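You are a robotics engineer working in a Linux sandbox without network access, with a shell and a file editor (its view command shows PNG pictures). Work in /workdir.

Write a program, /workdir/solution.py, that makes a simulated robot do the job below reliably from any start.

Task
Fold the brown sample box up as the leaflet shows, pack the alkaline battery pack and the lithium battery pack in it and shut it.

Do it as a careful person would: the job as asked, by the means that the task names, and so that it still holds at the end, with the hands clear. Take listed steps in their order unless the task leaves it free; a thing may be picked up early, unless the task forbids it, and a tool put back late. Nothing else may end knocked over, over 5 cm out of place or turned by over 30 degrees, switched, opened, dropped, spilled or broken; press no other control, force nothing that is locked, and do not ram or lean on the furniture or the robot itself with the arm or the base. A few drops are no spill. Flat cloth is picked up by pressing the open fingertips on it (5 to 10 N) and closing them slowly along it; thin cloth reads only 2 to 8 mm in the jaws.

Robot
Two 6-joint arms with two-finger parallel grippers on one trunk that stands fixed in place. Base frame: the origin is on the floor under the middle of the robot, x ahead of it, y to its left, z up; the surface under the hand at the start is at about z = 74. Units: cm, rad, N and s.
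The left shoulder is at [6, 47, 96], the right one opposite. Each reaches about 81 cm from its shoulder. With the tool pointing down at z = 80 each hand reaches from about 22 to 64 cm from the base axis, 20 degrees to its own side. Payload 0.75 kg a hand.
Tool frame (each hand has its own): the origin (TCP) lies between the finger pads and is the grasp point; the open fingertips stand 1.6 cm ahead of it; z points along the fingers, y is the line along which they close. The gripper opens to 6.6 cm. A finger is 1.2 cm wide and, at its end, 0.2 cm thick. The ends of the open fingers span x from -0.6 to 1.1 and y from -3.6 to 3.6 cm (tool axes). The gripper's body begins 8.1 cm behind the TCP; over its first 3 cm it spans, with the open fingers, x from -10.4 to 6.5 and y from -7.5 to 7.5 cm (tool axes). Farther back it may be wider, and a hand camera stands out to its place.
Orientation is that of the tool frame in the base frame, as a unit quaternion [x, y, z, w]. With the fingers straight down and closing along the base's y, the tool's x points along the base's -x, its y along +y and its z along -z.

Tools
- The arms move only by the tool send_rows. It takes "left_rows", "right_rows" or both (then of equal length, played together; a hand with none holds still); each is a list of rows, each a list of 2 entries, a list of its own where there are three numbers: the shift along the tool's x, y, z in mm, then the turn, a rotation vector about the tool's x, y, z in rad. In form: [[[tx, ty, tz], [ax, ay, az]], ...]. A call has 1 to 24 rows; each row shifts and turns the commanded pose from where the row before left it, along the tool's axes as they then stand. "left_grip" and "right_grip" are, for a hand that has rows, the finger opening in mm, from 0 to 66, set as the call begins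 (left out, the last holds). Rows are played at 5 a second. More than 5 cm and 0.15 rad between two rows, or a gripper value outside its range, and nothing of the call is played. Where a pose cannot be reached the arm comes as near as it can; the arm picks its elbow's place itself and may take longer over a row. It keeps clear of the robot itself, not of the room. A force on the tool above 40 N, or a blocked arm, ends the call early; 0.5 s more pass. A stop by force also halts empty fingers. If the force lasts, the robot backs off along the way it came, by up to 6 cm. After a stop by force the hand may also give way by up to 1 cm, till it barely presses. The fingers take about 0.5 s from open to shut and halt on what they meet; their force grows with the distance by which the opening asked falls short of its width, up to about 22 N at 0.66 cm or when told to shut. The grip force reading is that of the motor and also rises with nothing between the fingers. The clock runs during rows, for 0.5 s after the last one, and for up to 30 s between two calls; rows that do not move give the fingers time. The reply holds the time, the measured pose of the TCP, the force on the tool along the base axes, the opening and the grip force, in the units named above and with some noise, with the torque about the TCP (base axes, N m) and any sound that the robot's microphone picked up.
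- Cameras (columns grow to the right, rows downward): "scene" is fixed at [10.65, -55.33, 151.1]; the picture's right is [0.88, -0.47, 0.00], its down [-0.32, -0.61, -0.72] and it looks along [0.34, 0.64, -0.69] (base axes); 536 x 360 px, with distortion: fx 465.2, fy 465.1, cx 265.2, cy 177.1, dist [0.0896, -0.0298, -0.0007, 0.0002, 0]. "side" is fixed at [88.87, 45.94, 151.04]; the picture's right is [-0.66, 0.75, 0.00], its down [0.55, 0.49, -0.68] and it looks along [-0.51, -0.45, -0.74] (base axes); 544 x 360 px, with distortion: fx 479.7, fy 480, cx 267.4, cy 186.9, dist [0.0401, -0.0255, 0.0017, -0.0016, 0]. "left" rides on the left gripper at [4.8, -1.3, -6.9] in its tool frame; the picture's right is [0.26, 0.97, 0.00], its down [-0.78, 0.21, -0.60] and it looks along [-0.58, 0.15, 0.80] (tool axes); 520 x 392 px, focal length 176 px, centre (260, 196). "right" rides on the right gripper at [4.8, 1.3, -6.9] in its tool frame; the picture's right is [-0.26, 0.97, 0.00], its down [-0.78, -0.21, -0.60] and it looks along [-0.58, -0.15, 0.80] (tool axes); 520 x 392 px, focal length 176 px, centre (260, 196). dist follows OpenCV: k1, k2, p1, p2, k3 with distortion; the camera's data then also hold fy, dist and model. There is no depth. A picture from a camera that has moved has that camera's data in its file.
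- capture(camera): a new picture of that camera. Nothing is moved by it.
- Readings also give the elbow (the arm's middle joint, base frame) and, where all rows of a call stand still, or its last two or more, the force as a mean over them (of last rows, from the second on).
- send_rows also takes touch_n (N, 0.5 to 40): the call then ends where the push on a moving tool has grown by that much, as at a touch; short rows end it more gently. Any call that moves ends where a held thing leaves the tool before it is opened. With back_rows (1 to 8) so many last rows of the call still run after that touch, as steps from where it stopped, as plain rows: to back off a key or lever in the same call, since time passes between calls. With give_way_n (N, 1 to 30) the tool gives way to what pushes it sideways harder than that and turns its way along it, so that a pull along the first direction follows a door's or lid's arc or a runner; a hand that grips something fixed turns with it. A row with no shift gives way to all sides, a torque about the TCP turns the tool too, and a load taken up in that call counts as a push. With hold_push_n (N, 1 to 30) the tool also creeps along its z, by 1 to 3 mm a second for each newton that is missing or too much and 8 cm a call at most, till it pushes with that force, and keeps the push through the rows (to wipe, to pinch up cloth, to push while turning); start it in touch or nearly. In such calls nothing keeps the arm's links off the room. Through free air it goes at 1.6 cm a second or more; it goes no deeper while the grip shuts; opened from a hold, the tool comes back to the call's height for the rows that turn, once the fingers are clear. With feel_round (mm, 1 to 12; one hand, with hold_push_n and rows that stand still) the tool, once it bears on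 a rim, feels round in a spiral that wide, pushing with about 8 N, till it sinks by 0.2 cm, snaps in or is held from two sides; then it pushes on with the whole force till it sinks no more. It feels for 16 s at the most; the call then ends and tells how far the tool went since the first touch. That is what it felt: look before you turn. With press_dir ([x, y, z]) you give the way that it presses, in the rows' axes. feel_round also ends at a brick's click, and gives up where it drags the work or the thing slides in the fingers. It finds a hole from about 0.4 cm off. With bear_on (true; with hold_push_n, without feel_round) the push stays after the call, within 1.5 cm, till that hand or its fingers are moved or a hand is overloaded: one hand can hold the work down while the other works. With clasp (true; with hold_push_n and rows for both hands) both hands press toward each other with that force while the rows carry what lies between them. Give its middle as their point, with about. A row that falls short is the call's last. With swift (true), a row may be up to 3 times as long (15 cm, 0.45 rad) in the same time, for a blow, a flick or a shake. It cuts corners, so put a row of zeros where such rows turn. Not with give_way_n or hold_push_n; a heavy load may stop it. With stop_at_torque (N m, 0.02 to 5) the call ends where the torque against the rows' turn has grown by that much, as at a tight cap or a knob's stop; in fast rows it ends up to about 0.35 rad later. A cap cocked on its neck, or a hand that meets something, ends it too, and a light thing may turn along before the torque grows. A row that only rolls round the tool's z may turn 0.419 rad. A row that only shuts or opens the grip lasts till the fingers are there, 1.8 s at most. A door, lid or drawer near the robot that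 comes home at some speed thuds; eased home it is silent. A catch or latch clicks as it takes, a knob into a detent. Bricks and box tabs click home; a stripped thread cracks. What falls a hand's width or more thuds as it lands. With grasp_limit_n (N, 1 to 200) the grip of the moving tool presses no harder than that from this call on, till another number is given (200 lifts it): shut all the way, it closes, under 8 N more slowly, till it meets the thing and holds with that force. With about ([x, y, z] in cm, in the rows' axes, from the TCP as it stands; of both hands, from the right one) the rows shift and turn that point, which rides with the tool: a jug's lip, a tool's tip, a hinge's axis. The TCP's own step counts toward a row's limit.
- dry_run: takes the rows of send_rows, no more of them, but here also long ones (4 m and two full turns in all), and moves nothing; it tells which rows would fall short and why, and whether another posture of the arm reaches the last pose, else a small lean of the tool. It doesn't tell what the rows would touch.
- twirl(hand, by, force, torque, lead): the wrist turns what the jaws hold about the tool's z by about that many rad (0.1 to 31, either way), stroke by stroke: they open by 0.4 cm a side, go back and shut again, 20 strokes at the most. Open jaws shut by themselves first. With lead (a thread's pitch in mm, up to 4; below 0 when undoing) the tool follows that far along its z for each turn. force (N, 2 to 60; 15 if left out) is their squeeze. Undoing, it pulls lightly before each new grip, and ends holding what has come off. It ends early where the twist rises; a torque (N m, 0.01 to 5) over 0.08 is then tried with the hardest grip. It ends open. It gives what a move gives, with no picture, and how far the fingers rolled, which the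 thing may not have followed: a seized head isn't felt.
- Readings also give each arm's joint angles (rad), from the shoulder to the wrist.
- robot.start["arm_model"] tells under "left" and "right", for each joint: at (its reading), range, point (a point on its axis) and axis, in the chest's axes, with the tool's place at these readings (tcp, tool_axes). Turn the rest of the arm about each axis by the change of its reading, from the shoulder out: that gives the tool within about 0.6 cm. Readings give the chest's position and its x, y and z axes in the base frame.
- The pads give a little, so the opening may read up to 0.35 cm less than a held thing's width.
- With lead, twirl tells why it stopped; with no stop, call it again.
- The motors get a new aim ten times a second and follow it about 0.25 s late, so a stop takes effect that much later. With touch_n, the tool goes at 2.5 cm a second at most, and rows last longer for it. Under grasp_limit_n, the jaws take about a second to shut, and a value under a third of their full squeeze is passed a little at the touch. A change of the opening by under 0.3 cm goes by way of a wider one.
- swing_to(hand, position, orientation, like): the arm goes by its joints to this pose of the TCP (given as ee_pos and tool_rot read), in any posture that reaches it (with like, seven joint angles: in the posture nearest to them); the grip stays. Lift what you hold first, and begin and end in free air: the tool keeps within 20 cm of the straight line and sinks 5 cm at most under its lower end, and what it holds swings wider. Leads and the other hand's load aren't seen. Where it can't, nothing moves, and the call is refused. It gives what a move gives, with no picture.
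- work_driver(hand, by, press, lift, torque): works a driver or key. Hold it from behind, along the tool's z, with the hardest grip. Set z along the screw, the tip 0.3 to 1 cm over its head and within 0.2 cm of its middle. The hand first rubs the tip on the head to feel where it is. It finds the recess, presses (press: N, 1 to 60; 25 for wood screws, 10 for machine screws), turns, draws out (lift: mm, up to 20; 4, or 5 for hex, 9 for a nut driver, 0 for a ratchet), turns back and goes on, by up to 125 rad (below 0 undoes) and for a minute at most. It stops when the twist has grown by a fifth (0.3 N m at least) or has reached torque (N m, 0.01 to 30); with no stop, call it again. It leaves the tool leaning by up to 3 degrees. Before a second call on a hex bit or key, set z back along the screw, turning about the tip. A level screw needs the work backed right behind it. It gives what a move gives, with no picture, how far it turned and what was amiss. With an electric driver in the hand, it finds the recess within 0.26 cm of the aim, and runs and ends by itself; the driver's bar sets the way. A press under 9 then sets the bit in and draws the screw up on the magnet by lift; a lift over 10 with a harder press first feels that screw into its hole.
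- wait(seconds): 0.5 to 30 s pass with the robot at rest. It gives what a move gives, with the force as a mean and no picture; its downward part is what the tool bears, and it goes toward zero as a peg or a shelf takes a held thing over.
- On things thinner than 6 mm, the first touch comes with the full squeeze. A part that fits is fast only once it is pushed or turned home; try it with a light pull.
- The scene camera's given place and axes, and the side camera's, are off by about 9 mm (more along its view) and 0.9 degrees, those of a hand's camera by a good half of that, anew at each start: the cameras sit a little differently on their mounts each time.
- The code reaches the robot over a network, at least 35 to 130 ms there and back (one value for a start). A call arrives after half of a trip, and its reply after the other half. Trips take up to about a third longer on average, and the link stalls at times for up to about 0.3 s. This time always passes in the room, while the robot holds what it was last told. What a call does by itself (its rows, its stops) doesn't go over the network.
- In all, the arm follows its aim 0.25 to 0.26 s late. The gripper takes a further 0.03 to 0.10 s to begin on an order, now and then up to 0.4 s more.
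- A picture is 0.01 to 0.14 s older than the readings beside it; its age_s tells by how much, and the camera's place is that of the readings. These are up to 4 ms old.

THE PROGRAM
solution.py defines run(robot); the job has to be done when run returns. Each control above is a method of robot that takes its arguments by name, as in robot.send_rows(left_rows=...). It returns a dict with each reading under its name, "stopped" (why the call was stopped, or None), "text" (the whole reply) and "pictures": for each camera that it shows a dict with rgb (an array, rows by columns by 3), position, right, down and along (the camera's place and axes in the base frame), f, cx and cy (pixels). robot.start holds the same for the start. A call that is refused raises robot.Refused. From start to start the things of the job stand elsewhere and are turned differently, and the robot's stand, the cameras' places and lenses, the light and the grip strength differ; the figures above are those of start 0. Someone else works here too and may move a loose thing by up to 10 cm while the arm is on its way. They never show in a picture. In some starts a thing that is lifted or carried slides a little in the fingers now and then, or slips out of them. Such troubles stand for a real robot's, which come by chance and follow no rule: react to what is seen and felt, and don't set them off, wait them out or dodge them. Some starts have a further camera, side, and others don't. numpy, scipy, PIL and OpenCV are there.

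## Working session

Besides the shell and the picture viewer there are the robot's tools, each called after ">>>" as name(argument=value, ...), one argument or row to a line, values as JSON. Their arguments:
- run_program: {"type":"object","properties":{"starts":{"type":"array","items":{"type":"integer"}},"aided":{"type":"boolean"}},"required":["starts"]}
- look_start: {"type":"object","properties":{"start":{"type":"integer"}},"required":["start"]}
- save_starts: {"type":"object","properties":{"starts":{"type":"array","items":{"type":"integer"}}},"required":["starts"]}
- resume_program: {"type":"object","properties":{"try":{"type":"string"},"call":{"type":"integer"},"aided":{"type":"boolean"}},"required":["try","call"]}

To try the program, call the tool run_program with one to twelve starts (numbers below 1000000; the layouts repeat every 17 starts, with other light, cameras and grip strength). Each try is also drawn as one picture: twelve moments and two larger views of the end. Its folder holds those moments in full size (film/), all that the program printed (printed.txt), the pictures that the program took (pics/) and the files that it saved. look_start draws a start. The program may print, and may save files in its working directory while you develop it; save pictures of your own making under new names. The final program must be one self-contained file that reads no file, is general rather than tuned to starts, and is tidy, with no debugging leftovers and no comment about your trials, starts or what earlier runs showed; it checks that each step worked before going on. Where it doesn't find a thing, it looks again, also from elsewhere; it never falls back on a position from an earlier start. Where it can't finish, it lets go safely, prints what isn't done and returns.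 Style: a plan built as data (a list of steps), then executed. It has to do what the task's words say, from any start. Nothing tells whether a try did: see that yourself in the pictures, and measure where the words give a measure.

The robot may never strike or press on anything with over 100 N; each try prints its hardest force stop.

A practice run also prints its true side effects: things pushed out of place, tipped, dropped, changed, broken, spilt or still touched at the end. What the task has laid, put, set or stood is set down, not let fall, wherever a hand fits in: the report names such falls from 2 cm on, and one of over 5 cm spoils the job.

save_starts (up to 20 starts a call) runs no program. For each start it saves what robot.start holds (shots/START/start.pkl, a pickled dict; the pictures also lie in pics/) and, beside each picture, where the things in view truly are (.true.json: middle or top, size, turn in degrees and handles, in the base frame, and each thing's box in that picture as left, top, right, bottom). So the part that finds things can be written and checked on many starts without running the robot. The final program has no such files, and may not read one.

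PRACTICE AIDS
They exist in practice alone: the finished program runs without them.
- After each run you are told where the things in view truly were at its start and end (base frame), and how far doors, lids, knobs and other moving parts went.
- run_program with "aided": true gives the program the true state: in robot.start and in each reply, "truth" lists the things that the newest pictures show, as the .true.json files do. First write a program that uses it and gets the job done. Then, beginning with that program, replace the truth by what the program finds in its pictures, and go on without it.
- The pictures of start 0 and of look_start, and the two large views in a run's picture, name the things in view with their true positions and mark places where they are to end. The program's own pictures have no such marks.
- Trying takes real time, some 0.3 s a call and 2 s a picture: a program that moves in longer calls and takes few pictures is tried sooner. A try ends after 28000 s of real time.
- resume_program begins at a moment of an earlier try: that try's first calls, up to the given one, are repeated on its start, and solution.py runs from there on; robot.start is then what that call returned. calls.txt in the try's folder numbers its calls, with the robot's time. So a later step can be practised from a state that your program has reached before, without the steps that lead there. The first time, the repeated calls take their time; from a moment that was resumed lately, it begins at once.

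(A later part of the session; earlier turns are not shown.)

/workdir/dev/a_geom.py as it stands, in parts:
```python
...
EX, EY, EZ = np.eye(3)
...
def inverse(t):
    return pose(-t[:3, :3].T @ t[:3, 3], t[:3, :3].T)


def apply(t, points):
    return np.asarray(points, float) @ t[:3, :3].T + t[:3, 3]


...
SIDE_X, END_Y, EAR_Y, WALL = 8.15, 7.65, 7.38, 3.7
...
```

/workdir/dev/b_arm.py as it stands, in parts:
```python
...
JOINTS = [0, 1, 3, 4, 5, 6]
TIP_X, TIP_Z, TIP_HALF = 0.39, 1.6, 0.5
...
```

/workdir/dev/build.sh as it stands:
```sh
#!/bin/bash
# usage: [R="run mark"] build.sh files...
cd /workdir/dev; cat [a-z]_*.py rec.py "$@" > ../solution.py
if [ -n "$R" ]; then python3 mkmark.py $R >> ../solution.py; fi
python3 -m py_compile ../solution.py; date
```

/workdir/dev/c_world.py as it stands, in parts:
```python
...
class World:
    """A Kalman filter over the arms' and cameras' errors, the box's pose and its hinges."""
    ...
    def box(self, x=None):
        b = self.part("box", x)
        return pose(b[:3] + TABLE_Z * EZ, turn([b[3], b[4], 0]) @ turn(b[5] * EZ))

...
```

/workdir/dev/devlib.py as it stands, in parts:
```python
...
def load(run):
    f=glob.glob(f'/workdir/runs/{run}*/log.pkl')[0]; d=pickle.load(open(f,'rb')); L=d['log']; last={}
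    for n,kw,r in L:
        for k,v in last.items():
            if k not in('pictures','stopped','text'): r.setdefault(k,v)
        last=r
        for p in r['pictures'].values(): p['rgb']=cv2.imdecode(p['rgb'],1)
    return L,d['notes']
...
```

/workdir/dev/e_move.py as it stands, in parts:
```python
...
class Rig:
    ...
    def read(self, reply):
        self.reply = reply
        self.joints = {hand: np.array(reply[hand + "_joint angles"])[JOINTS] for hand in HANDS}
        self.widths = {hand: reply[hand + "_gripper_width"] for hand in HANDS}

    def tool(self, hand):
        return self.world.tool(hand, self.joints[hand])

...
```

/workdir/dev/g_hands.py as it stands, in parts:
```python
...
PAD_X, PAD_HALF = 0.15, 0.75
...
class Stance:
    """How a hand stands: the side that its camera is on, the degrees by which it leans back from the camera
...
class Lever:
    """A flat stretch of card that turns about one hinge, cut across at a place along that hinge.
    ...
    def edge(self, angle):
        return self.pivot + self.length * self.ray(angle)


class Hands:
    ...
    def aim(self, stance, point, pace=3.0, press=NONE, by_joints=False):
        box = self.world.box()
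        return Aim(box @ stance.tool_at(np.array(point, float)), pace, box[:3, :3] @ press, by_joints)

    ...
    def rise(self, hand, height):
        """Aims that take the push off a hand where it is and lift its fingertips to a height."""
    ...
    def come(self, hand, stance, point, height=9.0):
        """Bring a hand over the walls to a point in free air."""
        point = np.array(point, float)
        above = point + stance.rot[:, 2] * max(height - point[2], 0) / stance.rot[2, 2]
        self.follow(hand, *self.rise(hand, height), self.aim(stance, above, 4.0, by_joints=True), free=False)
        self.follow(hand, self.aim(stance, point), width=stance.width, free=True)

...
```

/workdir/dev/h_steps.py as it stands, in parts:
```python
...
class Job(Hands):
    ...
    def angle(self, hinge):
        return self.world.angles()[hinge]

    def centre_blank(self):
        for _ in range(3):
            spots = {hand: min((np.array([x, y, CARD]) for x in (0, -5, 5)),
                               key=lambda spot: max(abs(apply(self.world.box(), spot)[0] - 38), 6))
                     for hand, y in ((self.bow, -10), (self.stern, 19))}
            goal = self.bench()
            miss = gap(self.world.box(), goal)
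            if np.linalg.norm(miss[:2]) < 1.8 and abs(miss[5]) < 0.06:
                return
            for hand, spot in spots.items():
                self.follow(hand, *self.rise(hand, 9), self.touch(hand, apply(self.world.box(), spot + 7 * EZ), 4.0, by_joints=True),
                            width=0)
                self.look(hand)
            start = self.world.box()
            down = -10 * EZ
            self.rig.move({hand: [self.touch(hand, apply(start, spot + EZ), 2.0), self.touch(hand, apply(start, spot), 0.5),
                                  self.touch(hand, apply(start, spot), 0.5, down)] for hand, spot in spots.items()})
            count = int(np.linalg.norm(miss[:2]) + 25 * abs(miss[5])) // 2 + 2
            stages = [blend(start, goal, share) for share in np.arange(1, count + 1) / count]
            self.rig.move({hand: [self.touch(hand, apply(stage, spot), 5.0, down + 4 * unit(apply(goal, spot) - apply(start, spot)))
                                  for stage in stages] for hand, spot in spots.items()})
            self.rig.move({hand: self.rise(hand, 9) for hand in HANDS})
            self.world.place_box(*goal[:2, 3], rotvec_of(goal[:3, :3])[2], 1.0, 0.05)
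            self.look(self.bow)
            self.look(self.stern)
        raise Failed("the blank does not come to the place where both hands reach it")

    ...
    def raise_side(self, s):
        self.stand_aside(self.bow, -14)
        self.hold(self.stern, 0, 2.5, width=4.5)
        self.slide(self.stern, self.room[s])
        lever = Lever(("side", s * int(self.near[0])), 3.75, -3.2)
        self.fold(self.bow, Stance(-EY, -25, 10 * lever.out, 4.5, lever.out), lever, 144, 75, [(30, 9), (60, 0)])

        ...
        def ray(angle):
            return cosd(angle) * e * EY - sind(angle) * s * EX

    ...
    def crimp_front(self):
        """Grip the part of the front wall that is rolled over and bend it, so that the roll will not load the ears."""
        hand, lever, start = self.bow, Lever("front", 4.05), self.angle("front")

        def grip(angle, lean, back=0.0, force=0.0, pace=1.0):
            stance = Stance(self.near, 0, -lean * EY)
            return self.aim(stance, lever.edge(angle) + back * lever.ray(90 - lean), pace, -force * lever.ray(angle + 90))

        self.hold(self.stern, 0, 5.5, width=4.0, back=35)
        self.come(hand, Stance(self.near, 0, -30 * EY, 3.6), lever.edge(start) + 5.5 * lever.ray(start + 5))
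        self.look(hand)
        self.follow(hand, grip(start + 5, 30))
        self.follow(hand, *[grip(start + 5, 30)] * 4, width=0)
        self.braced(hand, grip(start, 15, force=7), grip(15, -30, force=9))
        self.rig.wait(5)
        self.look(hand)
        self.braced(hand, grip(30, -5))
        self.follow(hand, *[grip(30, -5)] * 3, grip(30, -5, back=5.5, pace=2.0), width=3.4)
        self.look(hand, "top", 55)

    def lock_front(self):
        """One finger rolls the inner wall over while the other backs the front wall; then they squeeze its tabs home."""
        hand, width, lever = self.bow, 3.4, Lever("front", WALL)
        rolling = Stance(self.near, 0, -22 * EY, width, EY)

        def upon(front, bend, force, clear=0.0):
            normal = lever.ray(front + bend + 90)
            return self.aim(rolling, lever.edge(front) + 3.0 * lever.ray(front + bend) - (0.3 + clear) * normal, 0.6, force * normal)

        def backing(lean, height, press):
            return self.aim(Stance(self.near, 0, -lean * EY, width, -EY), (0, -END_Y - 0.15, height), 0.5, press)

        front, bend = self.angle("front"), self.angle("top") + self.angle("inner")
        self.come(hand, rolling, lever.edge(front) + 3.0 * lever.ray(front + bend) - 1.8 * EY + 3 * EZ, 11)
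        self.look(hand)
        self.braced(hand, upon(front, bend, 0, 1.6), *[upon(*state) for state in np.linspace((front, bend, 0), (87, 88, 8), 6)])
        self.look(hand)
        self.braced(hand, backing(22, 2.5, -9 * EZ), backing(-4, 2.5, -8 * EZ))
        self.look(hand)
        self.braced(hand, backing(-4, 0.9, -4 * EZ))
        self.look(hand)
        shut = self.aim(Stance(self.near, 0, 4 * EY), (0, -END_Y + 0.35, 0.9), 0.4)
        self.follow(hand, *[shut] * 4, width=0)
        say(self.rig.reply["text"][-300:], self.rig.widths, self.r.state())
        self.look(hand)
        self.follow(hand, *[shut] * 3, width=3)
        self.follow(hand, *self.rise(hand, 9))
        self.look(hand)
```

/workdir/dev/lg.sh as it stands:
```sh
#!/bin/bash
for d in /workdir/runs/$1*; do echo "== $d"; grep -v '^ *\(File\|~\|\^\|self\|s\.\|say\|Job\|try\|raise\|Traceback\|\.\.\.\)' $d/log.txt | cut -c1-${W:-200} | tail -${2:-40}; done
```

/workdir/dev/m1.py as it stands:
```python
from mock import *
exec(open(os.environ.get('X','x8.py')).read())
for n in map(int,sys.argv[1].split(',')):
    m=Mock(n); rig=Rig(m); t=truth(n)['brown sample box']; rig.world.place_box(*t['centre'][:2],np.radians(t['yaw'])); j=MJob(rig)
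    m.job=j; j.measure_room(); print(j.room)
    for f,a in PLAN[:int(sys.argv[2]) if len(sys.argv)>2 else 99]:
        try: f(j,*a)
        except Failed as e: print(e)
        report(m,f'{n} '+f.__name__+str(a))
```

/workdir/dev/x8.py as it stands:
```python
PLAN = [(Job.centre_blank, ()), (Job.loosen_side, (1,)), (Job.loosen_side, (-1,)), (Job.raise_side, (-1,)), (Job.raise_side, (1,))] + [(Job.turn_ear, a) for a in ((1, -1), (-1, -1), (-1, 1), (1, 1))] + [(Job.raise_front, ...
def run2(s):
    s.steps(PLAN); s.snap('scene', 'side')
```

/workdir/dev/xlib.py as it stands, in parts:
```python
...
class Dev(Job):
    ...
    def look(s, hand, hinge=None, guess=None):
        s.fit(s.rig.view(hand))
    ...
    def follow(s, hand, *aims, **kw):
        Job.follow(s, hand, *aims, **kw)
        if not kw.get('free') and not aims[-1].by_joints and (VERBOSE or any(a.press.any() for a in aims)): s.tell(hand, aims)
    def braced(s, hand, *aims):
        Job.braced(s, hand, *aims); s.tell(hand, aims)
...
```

View /workdir/v/a.png

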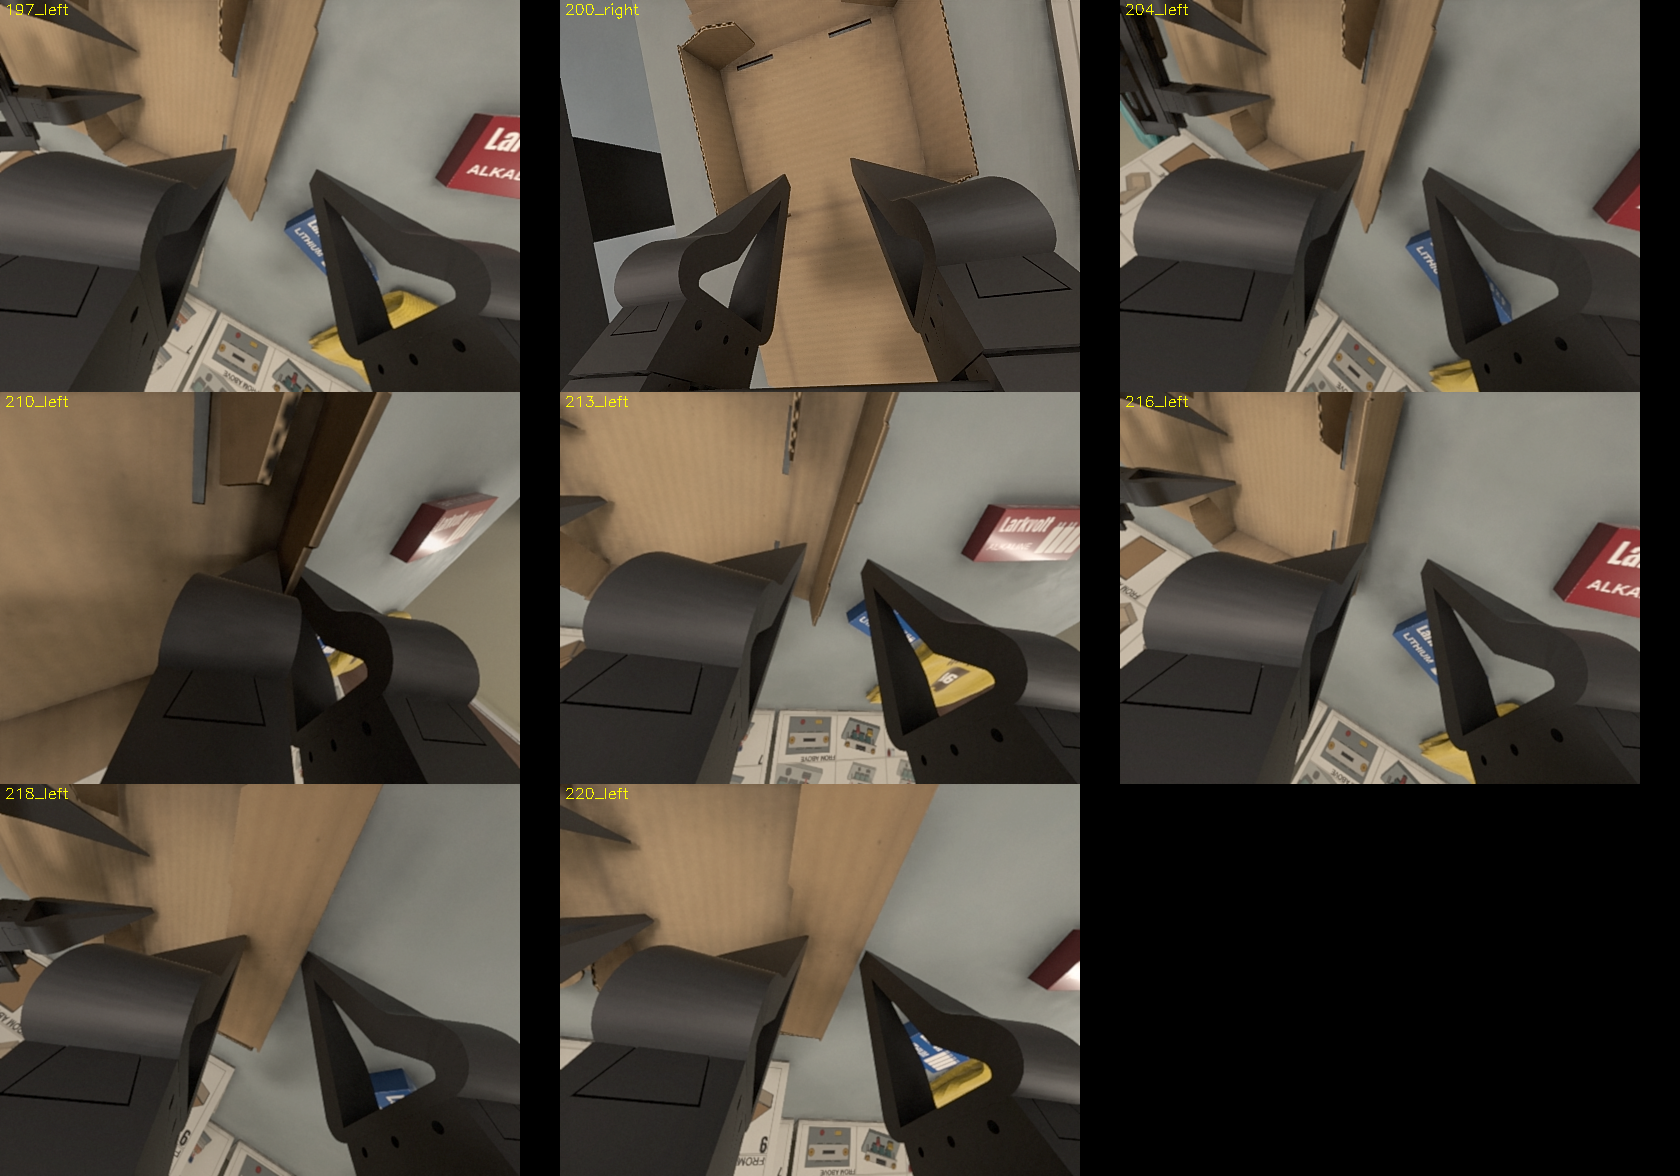

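```bash
cd /workdir/dev; python3 - <<'E'
s=open('h_steps.py').read()
s=s.replace('self.bow, Lever("front", 4.05), self.angle("front")','self.bow, Lever("front", 4.9), self.angle("front")')
s=s.replace('lever.edge(start) + 5.5 * lever.ray(start + 5))','lever.edge(start) + 4.5 * lever.ray(start + 5))')
s=s.replace('''self.braced(hand, grip(start, 15, force=7), grip(15, -30, force=9))''','''self.braced(hand, grip(start, 15, force=6), grip(16, -30, force=7))''')
s=s.replace('''self.look(hand, "top", 55)''','''self.look(hand, "inner", 50)''')
i=s.index('    def lock_front(self):'); j=s.index('        self.look(hand)\n        self.braced(hand, backing(22')
s=s[:i]+'''    def lock_front(self):
        """One finger rolls the inner wall over while the other backs the front wall; then they squeeze its tabs home."""
        hand, width, lever = self.bow, 2.9, Lever("front", WALL)
        rolling = Stance(self.near, 0, -22 * EY, width, EY)

        def spot(front, top, inner, clear=0.0):
            slope = front + top + inner
            return lever.edge(front) + 0.7 * lever.ray(front + top) + 2.3 * lever.ray(slope) - (0.2 + clear) * lever.ray(slope + 90)

        def upon(angles, force):
            return self.aim(rolling, spot(*angles), 0.6, force * lever.ray(sum(angles) + 90))

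        def backing(lean, height, press):
            return self.aim(Stance(self.near, 0, -lean * EY, width, -EY), (0, -END_Y - 0.15, height), 0.5, press)

        start = np.array([self.angle(hinge) for hinge in ("front", "top", "inner")])
        self.come(hand, rolling, spot(*start, 1.8) + 3 * EZ, 11)
        self.look(hand)
        self.braced(hand, self.aim(rolling, spot(*start, 1.6)),
                    *[upon(start + share * ((87, 22, 70) - start), 8 * share) for share in np.linspace(0, 1, 6)])
'''+s[j:]
s=s.replace("backing(22, 2.5, -9 * EZ), backing(-4, 2.5, -8 * EZ))","backing(22, 2.7, -10 * EZ), backing(-4, 2.5, -9 * EZ))")
open('h_steps.py','w').write(s)
E
python3 m1.py 6 | grep -E 'crimp|lock|Err'; R="023 11" ./build.sh xlib.py x8.py
```

```text
6 crimp_front() t=366 llim:11.0([ 51.  59.  55. -18.  90.  54.]#131) hands:5.2 lbox:0.6(f3-inner#131) rbox:0.9(f3-('ear', 1, 1)#124)
6 lock_front() t=384 hands:3.1 lbox:-1.1(f3-inner#141) rbox:1.1(f3-('ear', -1, 1)#135)
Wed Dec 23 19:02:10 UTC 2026resume at call 156
```

>>> resume_program(
  try="023_start6",
  call=156,
  aided=true,
)

```text
start 6: the program ran to its end; ended at 397 s after 21 calls; force stops 1, the hardest at 40 N; side effects: sample box is still touched; sample box inner is still touched; picture: runs/026_start6/film.png
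truly, at the start (base frame, cm): brown sample box middle [43.4, -2.2, 74.1], turned -176.0 degrees; alkaline battery pack middle [34.4, 30.0, 74.9], turned 106.0 degrees; brown sample box inside top [43.4, -2.4, 74.3], turned -176.0 degrees; lithium battery pack middle [49.7, 22.7, 74.9], turned 64.0 degrees; brown sample box right side middle [33.4, -2.9, 74.1], turned to 0.0 degrees (shut 90.0, open 0.0); brown sample box right front ear middle [32.7, 6.6, 74.1], turned to 0.0 degrees (shut 90.0, open 0.0); brown sample box right back ear middle [34.1, -12.3, 74.1], turned to 0.0 degrees (shut 90.0, open 0.0); brown sample box front wall middle [42.7, 7.3, 74.1], turned to -0.0 degrees (shut 90.0, open 0.0); brown sample box back wall middle [44.1, -11.7, 74.1], turned to -0.0 degrees (shut 90.0, open 0.0); brown sample box wall top middle [42.6, 9.5, 74.1], turned to 0.0 degrees (shut 90.0, open 0.0); brown sample box inner wall middle [42.4, 11.6, 74.1], turned to 0.0 degrees (shut 90.0, open 0.0); brown sample box left side middle [53.4, -1.5, 74.1], turned to 0.0 degrees (shut 90.0, open 0.0); brown sample box right lid wing middle [35.7, -21.6, 74.1], turned to 0.0 degrees (shut 90.0, open 0.0); yellow t-shirt middle [61.5, 42.0, 75.1], its own corners (two of the hem, then the upper outer ends) [[73.5, 44.4, 75.3], [73.3, 37.8, 74.9], [64.7, 35.0, 74.9], [64.8, 49.2, 75.1]], the middle of its top edge [74.0, 42.2, 74.8], 27% lying open; brown sample box lid middle [44.8, -20.7, 74.1], turned to -0.0 degrees (shut 90.0, open 0.0); brown sample box left front ear middle [52.7, 8.1, 74.1], turned to 0.0 degrees (shut 90.0, open 0.0)
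truly, at the end (base frame, cm): brown sample box middle [39.8, -0.3, 74.1], turned -177.0 degrees; alkaline battery pack middle [34.4, 30.0, 74.9], turned 106.0 degrees; brown sample box inside top [39.8, -0.5, 74.3], turned -177.0 degrees; lithium battery pack middle [49.7, 22.7, 74.9], turned 64.0 degrees; brown sample box wall top middle [39.4, 6.7, 78.2], turned to 10.6 degrees (shut 90.0, open 0.0); brown sample box inner wall middle [39.5, 4.8, 78.1], turned to 82.2 degrees (shut 90.0, open 0.0); brown sample box back wall middle [40.4, -9.8, 74.2], turned to 0.2 degrees (shut 90.0, open 0.0); brown sample box front wall middle [39.4, 7.1, 76.0], turned to 97.5 degrees (shut 90.0, open 0.0); brown sample box right back ear middle [33.7, -8.1, 76.4], turned to 87.3 degrees (shut 90.0, open 0.0); brown sample box left back ear middle [46.8, -7.5, 76.4], turned to 82.6 degrees (shut 90.0, open 0.0); brown sample box right front ear middle [32.5, 5.0, 76.3], turned to 133.5 degrees (shut 90.0, open 0.0); brown sample box right side middle [31.2, -0.8, 76.0], turned to 76.2 degrees (shut 90.0, open 0.0); brown sample box left side middle [48.4, 0.2, 76.0], turned to 75.8 degrees (shut 90.0, open 0.0); brown sample box lid middle [40.9, -18.8, 74.2], turned to -0.2 degrees (shut 90.0, open 0.0); brown sample box right lid wing middle [31.8, -19.6, 74.2], turned to 1.1 degrees (shut 90.0, open 0.0); brown sample box left lid wing middle [50.0, -18.5, 74.2], turned to 1.1 degrees (shut 90.0, open 0.0)
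truly, parts that move: brown sample box right side turns from 90 (shut) to 0 (open) degrees: 0 at the start, 0 to 76.2 on the way, 76.2 at the end; brown sample box right front ear turns from 90 (shut) to 0 (open) degrees: 0 at the start, 0 to 133.5 on the way, 133.5 at the end; brown sample box right back ear turns from 90 (shut) to 0 (open) degrees: 0 at the start, 0 to 87.3 on the way, 87.3 at the end; brown sample box front wall turns from 90 (shut) to 0 (open) degrees: -0 at the start, -0 to 97.5 on the way, 97.5 at the end; brown sample box back wall turns from 90 (shut) to 0 (open) degrees: -0 at the start, -0 to 0.3 on the way, 0.2 at the end; brown sample box wall top turns from 90 (shut) to 0 (open) degrees: 0 at the start, 0 to 10.7 on the way, 10.6 at the end; brown sample box inner wall turns from 90 (shut) to 0 (open) degrees: 0 at the start, 0 to 108 on the way, 82.2 at the end; brown sample box left side turns from 90 (shut) to 0 (open) degrees: 0 at the start, 0 to 75.9 on the way, 75.8 at the end
on the tool passed its limit at 40 N (the readings are from after the stop); the commanded pose is now the measured one
```

```bash
cd /workdir; W=330 dev/lg.sh 026 | grep -v '^   look'
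```

```text
== /workdir/runs/026_start6
STEP 11 crimp_front ()
  r 0.0 5.5 0.7 e 0.0 0.0 -0.2 F 1 -1 19 #160 t367 40.1 -0.6 -177 | fw=42 lbe=83 lfe=87 ls=68 rbe=87 rfe=90 rs=76
  l 0.0 -11.0 3.7 e 0.1 -0.2 -0.0 F 6 -6 4 #164 t372 40.1 -0.6 -177 | fw=42 lbe=83 lfe=87 ls=68 rbe=87 rfe=90 rs=76
  l 0.0 -11.0 3.7 e 0.0 -0.1 -0.0 F 5 -8 7 #165 t373 40.1 -0.6 -177 | fw=42 iw=9 lbe=83 lfe=87 ls=68 rbe=87 rfe=90 rs=76 wt=8
  l 0.0 -12.4 1.5 e 0.4 0.6 -0.5 F 5 -2 6 #166 t376 39.9 -0.5 -177 | fw=2 iw=106 lbe=83 lfe=87 ls=68 rbe=87 rfe=90 rs=76 wt=9
  l 0.0 -11.9 2.6 e 0.4 0.3 -0.2 F -10 17 -4 #169 t383 39.8 -0.4 -177 | fw=20 iw=71 lbe=83 lfe=87 ls=68 rbe=87 rfe=90 rs=76 wt=3
  l 0.0 -11.4 8.1 e -0.0 0.1 -0.2 F 0 -0 -6 #170 t385 39.8 -0.3 -177 | fw=20 iw=63 lbe=83 lfe=87 ls=68 rbe=87 rfe=90 rs=76
MARK 12 #171 t385 39.8 -0.3 -177 | fw=20 iw=63 lbe=83 lfe=87 ls=68 rbe=87 rfe=90 rs=76
STEP 12 lock_front ()
  l 0.0 -6.7 4.2 e 0.0 -0.2 -0.2 F 6 -8 9 #175 t394 39.8 -0.3 -177 | fw=90 iw=88 lbe=83 lfe=115 ls=71 rbe=87 rfe=90 rs=76 wt=6
<run_path>.Failed: a move was stopped: stopped in row 12 (left hand): the force on the tool passed its limit at 40 N (the readings are from after the stop); the commanded pose is now the measured one
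```

```bash
cd /workdir/dev; cat > an9.py <<'E'
from devlib import *
L,N=load(sys.argv[1]); w=World(L[0][2] if 'arm_model' in L[0][2] else None); h=sys.argv[2]
a,b=int(sys.argv[3]),int(sys.argv[4]) if len(sys.argv)>4 else len(L)
for k in range(a,b):
    n,kw,r=L[k]
    ks=[i for i in N if isinstance(i,int) and i<=k]
    if ks: w.x=N[max(ks)][0]
    if n=='capture': continue
    B=w.box(); T=inverse(B)@w.tool(h,np.array(r[h+'_joint angles'])[JOINTS]); wd=r[h+'_gripper_width']
    print(k,n,len(kw.get(h+'_rows',[])),*sorted([apply(T,[PAD_X,s*wd/2,TIP_Z]) for s in (1,-1)],key=lambda p:p[1]),'z',T[:3,2],'w',wd,'F',B[:3,:3].T@r[h+'_ft_force'],'g',r[h+'_grasp_force'],r['stopped'] and r['stopped'][:30], [l for l in r['text'].split('\n') if 'ound' in l or 'lick' in l])
E
python3 an9.py 026 left 7; cd ..; python3 - <<'E'
import cv2,glob
f=sorted(glob.glob('/workdir/runs/026*/film/*.png')); print(f[-1], cv2.imread(f[-1]).shape, cv2.imread('/workdir/runs/026_start6/film.png').shape)
E
```

```text
8 send_rows 5 [  0.07 -12.71   2.79] [ 0.08 -9.59  4.59] z [ 0.    0.5  -0.87] w 3.6 F [ 6.34 -5.8   4.1 ] g 0.2 None []
9 send_rows 4 [  0.04 -11.11   3.64] [  0.04 -10.96   3.72] z [ 0.    0.5  -0.86] w 0.17 F [ 5.45 -7.86  7.1 ] g 32.9 None []
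10 send_rows 11 [  0.45 -11.87   1.  ] [  0.45 -11.69   0.9 ] z [ 0.01 -0.47 -0.88] w 0.2 F [ 5.21 -2.24  5.9 ] g 32.7 None []
11 wait 0 [  0.42 -11.94   0.92] [  0.42 -11.76   0.82] z [ 0.01 -0.48 -0.88] w 0.2 F [1.76 3.32 4.2 ] g 32.9 None []
13 send_rows 5 [  0.44 -11.71   2.38] [  0.44 -11.54   2.36] z [ 0.   -0.08 -1.  ] w 0.17 F [-10.15  17.36  -3.79] g 33.6 None []
14 send_rows 6 [ -0.03 -13.     8.  ] [-0.02 -9.64  7.71] z [-0.   -0.08 -1.  ] w 3.37 F [ 0.09 -0.1  -5.8 ] g 0.0 None []
16 send_rows 9 [  0.18 -18.88   9.53] [  0.19 -15.75  10.77] z [ 0.01  0.37 -0.93] w 3.37 F [-9.55  7.94 -3.29] g 0.1 None []
17 send_rows 2 [  0.11 -16.92   5.5 ] [  0.1  -14.24   6.58] z [ 0.    0.37 -0.93] w 2.89 F [ 6.29 -6.89  3.  ] g 0.0 None []
19 send_rows 19 [ 0.01 -8.27  3.46] [ 0.01 -5.56  4.55] z [ 0.01  0.37 -0.93] w 2.92 F [ 5.69 -7.92  9.1 ] g 1.6 None []
21 send_rows 12 [-0.21 -7.51  4.27] [-0.18 -4.56  4.33] z [-0.    0.02 -1.  ] w 2.96 F [-7.14  7.37  5.21] g 0.1 stopped in row 12 (left hand): []
/workdir/runs/026_start6/film/11_397s.png (400, 640, 3) (1000, 1280, 3)
```

View /workdir/runs/026_start6/film.png

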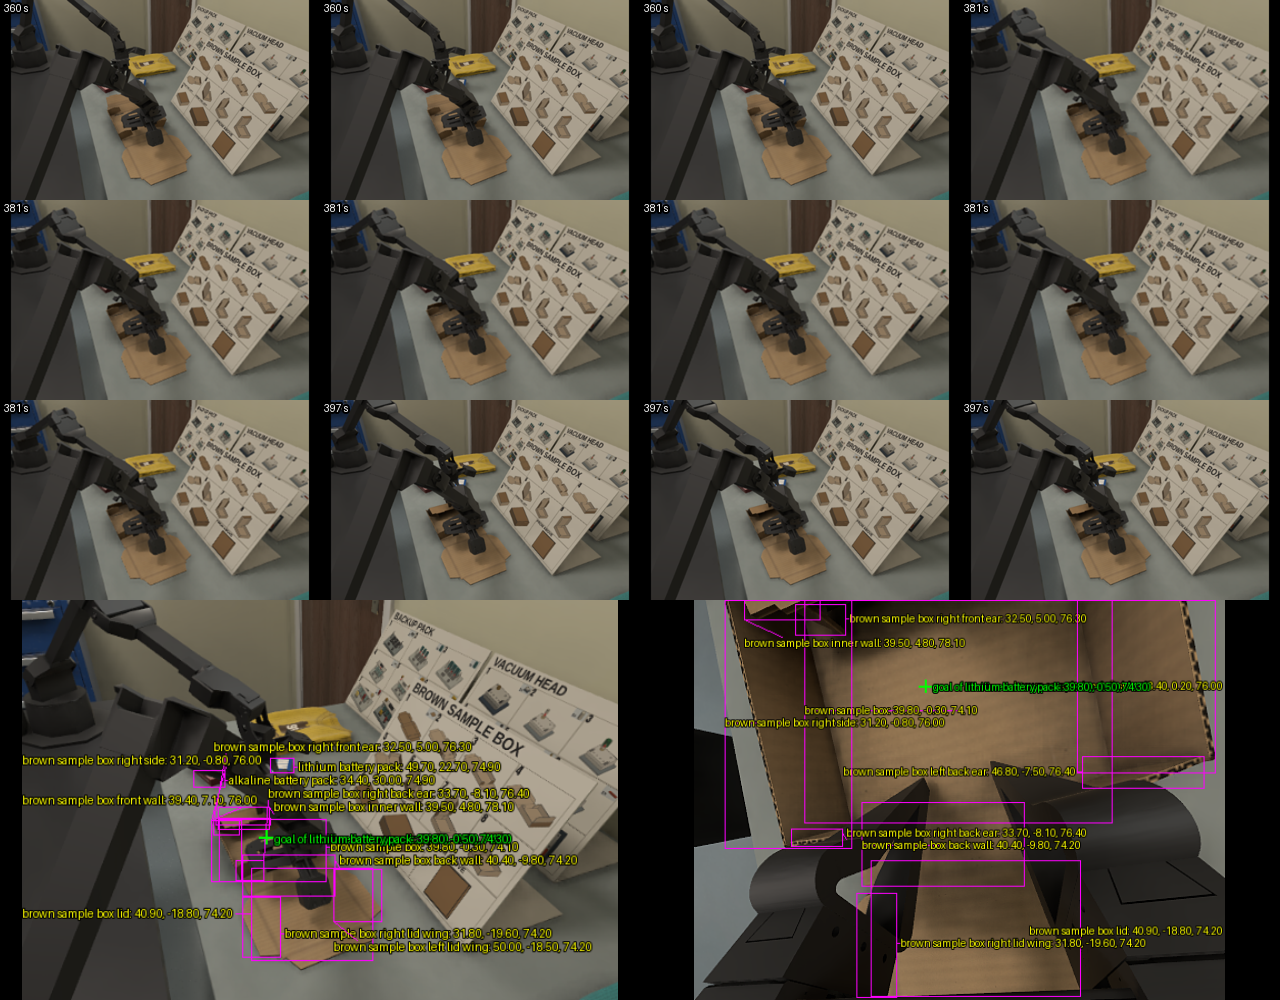

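```bash
cd /workdir/dev; python3 - <<'E'
s=open('h_steps.py').read()
i=s.index('    def lock_front(self):')
s=s[:i]+'''    def lock_front(self):
        """One finger rolls the inner wall over while the other backs the front wall; then they squeeze its tabs home."""
        hand, width, lever = self.bow, 2.4, Lever("front", WALL)
        rolling = Stance(self.near, 0, -25 * EY, width, EY)

        def spot(front, top, inner, clear=0.0):
            slope = front + top + inner
            return lever.edge(front) + 0.7 * lever.ray(front + top) + 2.0 * lever.ray(slope) - (0.2 + clear) * lever.ray(slope + 90)

        def upon(angles, force):
            return self.aim(rolling, spot(*angles), 0.6, force * lever.ray(sum(angles) + 90))

        def astride(lean, y, z, force):
            return self.aim(Stance(self.near, 0, -lean * EY), (0, y, z), 0.4, -force * EZ)

        start = np.array([self.angle(hinge) for hinge in ("front", "top", "inner")])
        self.come(hand, rolling, spot(*start, 1.8) + 3 * EZ, 11)
        self.look(hand)
        self.braced(hand, self.aim(rolling, spot(*start, 1.6)),
                    *[upon(start + share * ((76, 10, 88) - start), 6 * share) for share in np.linspace(0, 1, 6)])
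        self.braced(hand, astride(25, -7.45, 3.5, 10))
        self.braced(hand, astride(12, -7.25, 2.4, 11))
        self.look(hand)
        for opening, aim in ((1.6, astride(5, -7.4, 2.0, 6)), (0, astride(-3, -7.3, 1.4, 4))):
            self.follow(hand, *[aim] * 3, width=opening)
        self.follow(hand, *[astride(-3, -7.3, 0.7, 10)] * 3)
        self.look(hand)
        self.follow(hand, *[astride(-3, -7.3, 1.4, 0)] * 3, width=3)
        self.follow(hand, *self.rise(hand, 9))
        self.look(hand)
'''
open('h_steps.py','w').write(s)
E
python3 m1.py 6 | grep -E 'crimp|lock|Err'; R="026 12" ./build.sh xlib.py x8.py
```

```text
6 crimp_front() t=366 llim:11.0([ 51.  59.  55. -18.  90.  54.]#131) hands:5.2 lbox:0.6(f3-inner#131) rbox:0.9(f3-('ear', 1, 1)#124)
6 lock_front() t=385 hands:4.2 lbox:-0.8(f3-inner#143) rbox:1.1(f3-('ear', -1, 1)#135)
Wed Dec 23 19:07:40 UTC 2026resume at call 171
```

>>> resume_program(
  try="026_start6",
  call=171,
  aided=true,
)

```text
start 6: the program ran to its end; ended at 401 s after 9 calls; force stops 1, the hardest at 40 N; side effects: sample box is still touched; sample box roll is still touched; sample box inner is still touched; picture: runs/027_start6/film.png
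truly, at the start (base frame, cm): brown sample box middle [43.4, -2.2, 74.1], turned -176.0 degrees; alkaline battery pack middle [34.4, 30.0, 74.9], turned 106.0 degrees; brown sample box inside top [43.4, -2.4, 74.3], turned -176.0 degrees; lithium battery pack middle [49.7, 22.7, 74.9], turned 64.0 degrees; brown sample box right side middle [33.4, -2.9, 74.1], turned to 0.0 degrees (shut 90.0, open 0.0); brown sample box right front ear middle [32.7, 6.6, 74.1], turned to 0.0 degrees (shut 90.0, open 0.0); brown sample box right back ear middle [34.1, -12.3, 74.1], turned to 0.0 degrees (shut 90.0, open 0.0); brown sample box front wall middle [42.7, 7.3, 74.1], turned to -0.0 degrees (shut 90.0, open 0.0); brown sample box back wall middle [44.1, -11.7, 74.1], turned to -0.0 degrees (shut 90.0, open 0.0); brown sample box wall top middle [42.6, 9.5, 74.1], turned to 0.0 degrees (shut 90.0, open 0.0); brown sample box inner wall middle [42.4, 11.6, 74.1], turned to 0.0 degrees (shut 90.0, open 0.0); brown sample box left side middle [53.4, -1.5, 74.1], turned to 0.0 degrees (shut 90.0, open 0.0); brown sample box right lid wing middle [35.7, -21.6, 74.1], turned to 0.0 degrees (shut 90.0, open 0.0); yellow t-shirt middle [61.5, 42.0, 75.1], its own corners (two of the hem, then the upper outer ends) [[73.5, 44.4, 75.3], [73.3, 37.8, 74.9], [64.7, 35.0, 74.9], [64.8, 49.2, 75.1]], the middle of its top edge [74.0, 42.2, 74.8], 27% lying open; brown sample box lid middle [44.8, -20.7, 74.1], turned to -0.0 degrees (shut 90.0, open 0.0); brown sample box left front ear middle [52.7, 8.1, 74.1], turned to 0.0 degrees (shut 90.0, open 0.0)
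truly, at the end (base frame, cm): brown sample box middle [39.8, -0.3, 74.1], turned -177.0 degrees; alkaline battery pack middle [34.4, 30.0, 74.9], turned 106.0 degrees; brown sample box inside top [39.8, -0.5, 74.3], turned -177.0 degrees; lithium battery pack middle [49.7, 22.7, 74.9], turned 64.0 degrees; brown sample box wall top middle [39.4, 6.6, 78.1], turned to 17.6 degrees (shut 90.0, open 0.0); brown sample box inner wall middle [39.5, 4.6, 78.2], turned to 70.5 degrees (shut 90.0, open 0.0); brown sample box back wall middle [40.4, -9.9, 74.2], turned to 0.2 degrees (shut 90.0, open 0.0); brown sample box front wall middle [39.4, 7.0, 76.0], turned to 98.8 degrees (shut 90.0, open 0.0); brown sample box right back ear middle [33.7, -8.1, 76.5], turned to 87.3 degrees (shut 90.0, open 0.0); brown sample box left back ear middle [46.9, -7.6, 76.5], turned to 82.6 degrees (shut 90.0, open 0.0); brown sample box right front ear middle [32.4, 4.9, 76.3], turned to 137.9 degrees (shut 90.0, open 0.0); brown sample box right side middle [31.2, -0.8, 76.0], turned to 75.4 degrees (shut 90.0, open 0.0); brown sample box left side middle [48.5, 0.1, 75.9], turned to 73.4 degrees (shut 90.0, open 0.0); brown sample box lid middle [40.9, -18.8, 74.2], turned to -0.2 degrees (shut 90.0, open 0.0); brown sample box right lid wing middle [31.8, -19.6, 74.2], turned to 1.1 degrees (shut 90.0, open 0.0); brown sample box left lid wing middle [49.9, -18.6, 74.2], turned to 1.1 degrees (shut 90.0, open 0.0)
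truly, parts that move: brown sample box right side turns from 90 (shut) to 0 (open) degrees: 0 at the start, 0 to 77.1 on the way, 75.4 at the end; brown sample box right front ear turns from 90 (shut) to 0 (open) degrees: 0 at the start, 0 to 137.9 on the way, 137.9 at the end; brown sample box right back ear turns from 90 (shut) to 0 (open) degrees: 0 at the start, 0 to 87.3 on the way, 87.3 at the end; brown sample box front wall turns from 90 (shut) to 0 (open) degrees: -0 at the start, -0 to 98.9 on the way, 98.8 at the end; brown sample box back wall turns from 90 (shut) to 0 (open) degrees: -0 at the start, -0 to 0.3 on the way, 0.2 at the end; brown sample box wall top turns from 90 (shut) to 0 (open) degrees: 0 at the start, 0 to 17.6 on the way, 17.6 at the end; brown sample box inner wall turns from 90 (shut) to 0 (open) degrees: 0 at the start, 0 to 108 on the way, 70.5 at the end; brown sample box left side turns from 90 (shut) to 0 (open) degrees: 0 at the start, 0 to 78.8 on the way, 73.4 at the end
on the tool passed its limit at 40 N (the readings are from after the stop); the commanded pose is now the measured one
```

```bash
cd /workdir; W=330 dev/lg.sh 027 | grep -v '^   look'; python3 dev/an9.py 027 left 4
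```

```text
== /workdir/runs/027_start6
STEP 12 lock_front ()
  l -0.0 -7.7 4.3 e -0.1 -0.1 -0.1 F 8 -9 9 #175 t393 39.8 -0.3 -177 | fw=80 iw=91 lbe=83 lfe=105 ls=69 rbe=87 rfe=89 rs=76 wt=6
  l -0.0 -7.5 3.5 e -0.1 0.3 0.5 F 4 -5 17 #176 t394 39.8 -0.3 -177 | fw=90 iw=90 lbe=83 lfe=121 ls=73 rbe=87 rfe=89 rs=76 wt=6
  l 0.0 -7.3 2.4 e -0.1 0.6 1.7 F 12 -12 27 #177 t396 39.8 -0.3 -177 | fw=96 iw=86 lbe=83 lfe=133 ls=78 rbe=87 rfe=114 rs=76 wt=10
  l -0.0 -7.4 2.0 e -0.1 1.0 2.2 F 14 -15 26 #179 t398 39.8 -0.3 -177 | fw=95 iw=86 lbe=83 ls=79 rbe=87 rfe=114 rs=77 wt=11
<run_path>.Failed: a move was stopped: stopped in row 8 (left hand): the force on the tool passed its limit at 40 N (the readings are from after the stop); the commanded pose is now the measured one

4 send_rows 17 [-0.05 -8.95  3.74] [-0.05 -6.77  4.75] z [ 0.    0.42 -0.91] w 2.41 F [ 8.16 -8.64  9.49] g 0.5 None []
5 send_rows 3 [-0.11 -8.31  3.49] [-0.11 -6.07  4.56] z [-0.    0.43 -0.9 ] w 2.48 F [ 4.36 -4.94 16.9 ] g 3.1 None []
6 send_rows 6 [-0.09 -7.87  3.82] [-0.08 -5.52  4.38] z [-0.01  0.23 -0.97] w 2.41 F [ 11.78 -12.44  26.79] g 1.0 None []
8 send_rows 8 [-0.15 -7.29  4.11] [-0.14 -5.47  4.34] z [-0.02  0.12 -0.99] w 1.84 F [ 13.67 -15.31  26.09] g 7.5 None []
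9 send_rows 10 [-0.39 -6.81  4.52] [-0.4  -6.16  4.53] z [-0.02  0.02 -1.  ] w 0.65 F [-5.7  8.   5.6] g 8.1 stopped in row 8 (left hand):  []
```

```bash
cd /workdir/dev; python3 - <<'E'
s=open('h_steps.py').read()
s=s.replace("lever, 144, 75, [(30, 9), (60, 0)])","lever, 163, 75, [(30, 9), (60, 0)])")
i=s.index('    def lock_front(self):')
s=s[:i]+'''    def lock_front(self):
        """One finger rolls the inner wall over while the other backs the front wall; then they squeeze its tabs home."""
        hand, width, lever = self.bow, 2.6, Lever("front", WALL)
        rolling = Stance(self.near, 0, -25 * EY, width, EY)

        def spot(front, top, inner, clear=0.0):
            slope = front + top + inner
            return lever.edge(front) + 0.7 * lever.ray(front + top) + 2.3 * lever.ray(slope) - (0.2 + clear) * lever.ray(slope + 90)

        def upon(angles, force):
            return self.aim(rolling, spot(*angles), 0.6, force * lever.ray(sum(angles) + 90))

        def astride(lean, y, z, force):
            return self.aim(Stance(self.near, 0, -lean * EY), (0, y, z), 0.4, -force * EZ)

        start = np.array([self.angle(hinge) for hinge in ("front", "top", "inner")])
        self.come(hand, rolling, spot(*start, 1.8) + 3 * EZ, 11)
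        self.look(hand)
        self.braced(hand, self.aim(rolling, spot(*start, 1.6)),
                    *[upon(start + share * ((76, 10, 88) - start), 6 * share) for share in np.linspace(0, 1, 6)])
        self.braced(hand, astride(25, -7.6, 3.3, 8))
        self.braced(hand, astride(25, -7.5, 2.5, 9))
        self.braced(hand, astride(12, -7.2, 2.1, 9))
        self.look(hand)
        for opening, aim in ((1.7, astride(5, -7.4, 1.8, 6)), (0, astride(-3, -7.3, 1.4, 4))):
            self.follow(hand, *[aim] * 3, width=opening)
        self.follow(hand, *[astride(-3, -7.3, 0.7, 10)] * 3)
        self.look(hand)
        self.follow(hand, *[astride(-3, -7.3, 1.4, 0)] * 3, width=3)
        self.follow(hand, *self.rise(hand, 9))
        self.look(hand)
'''
open('h_steps.py','w').write(s)
E
python3 m1.py 6 | grep -E 'side|crimp|lock|Err'; R="021 3" ./build.sh xlib.py x8.py
```

```text
6 loosen_side(1,) t=49 llim:9.2([ 38.  61.  52.  31.  58. -65.]#13) hands:5.4
6 loosen_side(-1,) t=86 lwrist:12.3 rlim:8.3([ 44.  62.  50.  22.  53. 123.]#24) lplate:1.2 hands:5.4
6 raise_side(-1,) t=127 llim:10.7([ 36.  59.  54.  29.  62. -65.]#42) hands:1.6(br2-cam#45)
6 raise_side(1,) t=165 lwrist:12.6 hands:3.5 rbox:0.8(f3-('side', -1)#51)
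6 turn_ear(-1, -1) t=228 hands:2.5 lbox:1.1(f3-('ear', -1, -1)#78) rbox:0.8(f3-('side', 1)#73)
6 turn_ear(1, 1) t=294 hands:4.1 lbox:0.8(f3-('side', -1)#97) rbox:1.1(f3-('ear', 1, 1)#101)
6 crimp_front() t=367 llim:11.0([ 51.  59.  55. -18.  90.  54.]#131) hands:5.2 lbox:0.6(f3-inner#131) rbox:1.2(f3-('ear', 1, 1)#124)
6 lock_front() t=387 hands:4.2 lbox:-0.8(f3-inner#144)
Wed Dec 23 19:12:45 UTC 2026resume at call 46
```

>>> resume_program(
  try="021_start6",
  call=46,
  aided=true,
)

```text
start 6: the program ran to its end; ended at 408 s after 135 calls; force stops 1, the hardest at 44 N; side effects: sample box is still touched; sample box roll is still touched; sample box inner is still touched; picture: runs/028_start6/film.png
truly, at the start (base frame, cm): brown sample box middle [43.4, -2.2, 74.1], turned -176.0 degrees; alkaline battery pack middle [34.4, 30.0, 74.9], turned 106.0 degrees; brown sample box inside top [43.4, -2.4, 74.3], turned -176.0 degrees; lithium battery pack middle [49.7, 22.7, 74.9], turned 64.0 degrees; brown sample box right side middle [33.4, -2.9, 74.1], turned to 0.0 degrees (shut 90.0, open 0.0); brown sample box right front ear middle [32.7, 6.6, 74.1], turned to 0.0 degrees (shut 90.0, open 0.0); brown sample box right back ear middle [34.1, -12.3, 74.1], turned to 0.0 degrees (shut 90.0, open 0.0); brown sample box front wall middle [42.7, 7.3, 74.1], turned to -0.0 degrees (shut 90.0, open 0.0); brown sample box back wall middle [44.1, -11.7, 74.1], turned to -0.0 degrees (shut 90.0, open 0.0); brown sample box wall top middle [42.6, 9.5, 74.1], turned to 0.0 degrees (shut 90.0, open 0.0); brown sample box inner wall middle [42.4, 11.6, 74.1], turned to 0.0 degrees (shut 90.0, open 0.0); brown sample box left side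 middle [53.4, -1.5, 74.1], turned to 0.0 degrees (shut 90.0, open 0.0); brown sample box right lid wing middle [35.7, -21.6, 74.1], turned to 0.0 degrees (shut 90.0, open 0.0); yellow t-shirt middle [61.5, 42.0, 75.1], its own corners (two of the hem, then the upper outer ends) [[73.5, 44.4, 75.3], [73.3, 37.8, 74.9], [64.7, 35.0, 74.9], [64.8, 49.2, 75.1]], the middle of its top edge [74.0, 42.2, 74.8], 27% lying open; brown sample box lid middle [44.8, -20.7, 74.1], turned to -0.0 degrees (shut 90.0, open 0.0); brown sample box left front ear middle [52.7, 8.1, 74.1], turned to 0.0 degrees (shut 90.0, open 0.0)
truly, at the end (base frame, cm): brown sample box middle [39.3, -0.6, 74.1], turned -178.0 degrees; alkaline battery pack middle [34.4, 30.0, 74.9], turned 106.0 degrees; brown sample box inside top [39.3, -0.8, 74.3], turned -178.0 degrees; lithium battery pack middle [49.7, 22.7, 74.9], turned 64.0 degrees; brown sample box inner wall middle [39.0, 5.0, 78.1], turned to 95.9 degrees (shut 90.0, open 0.0); brown sample box wall top middle [39.0, 6.8, 78.2], turned to 5.3 degrees (shut 90.0, open 0.0); brown sample box back wall middle [39.6, -10.1, 74.2], turned to 0.2 degrees (shut 90.0, open 0.0); brown sample box front wall middle [39.0, 6.9, 76.0], turned to 92.7 degrees (shut 90.0, open 0.0); brown sample box left back ear middle [45.8, -7.9, 76.2], turned to 84.9 degrees (shut 90.0, open 0.0); brown sample box right back ear middle [33.2, -8.2, 76.3], turned to 90.6 degrees (shut 90.0, open 0.0); brown sample box right front ear middle [32.7, 5.7, 76.3], turned to 107.9 degrees (shut 90.0, open 0.0); brown sample box left side middle [47.6, -0.3, 76.0], turned to 82.3 degrees (shut 90.0, open 0.0); brown sample box right side middle [30.8, -1.0, 76.0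], turned to 81.5 degrees (shut 90.0, open 0.0); brown sample box lid middle [40.0, -19.1, 74.2], turned to -0.2 degrees (shut 90.0, open 0.0); brown sample box left lid wing middle [49.1, -19.0, 74.2], turned to 1.1 degrees (shut 90.0, open 0.0); brown sample box right lid wing middle [30.9, -19.8, 74.2], turned to 1.0 degrees (shut 90.0, open 0.0)
truly, parts that move: brown sample box right side turns from 90 (shut) to 0 (open) degrees: 0 at the start, 0 to 158.9 on the way, 81.5 at the end; brown sample box right front ear turns from 90 (shut) to 0 (open) degrees: 0 at the start, -73.3 to 158.8 on the way, 107.9 at the end; brown sample box right back ear turns from 90 (shut) to 0 (open) degrees: 0 at the start, -73.2 to 155.5 on the way, 90.6 at the end; brown sample box front wall turns from 90 (shut) to 0 (open) degrees: -0 at the start, -0 to 93.8 on the way, 92.7 at the end; brown sample box back wall turns from 90 (shut) to 0 (open) degrees: -0 at the start, -0.1 to 13.9 on the way, 0.2 at the end; brown sample box wall top turns from 90 (shut) to 0 (open) degrees: 0 at the start, 0 to 11.2 on the way, 5.3 at the end; brown sample box inner wall turns from 90 (shut) to 0 (open) degrees: 0 at the start, 0 to 107 on the way, 95.9 at the end; brown sample box left side turns from 90 (shut) to 0 (open) degrees: 0 at the start, 0 to 141.5 on the way, 82.3 at the end
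on the tool passed its limit at 44 N (the readings are from after the stop); the commanded pose is now the measured one
```

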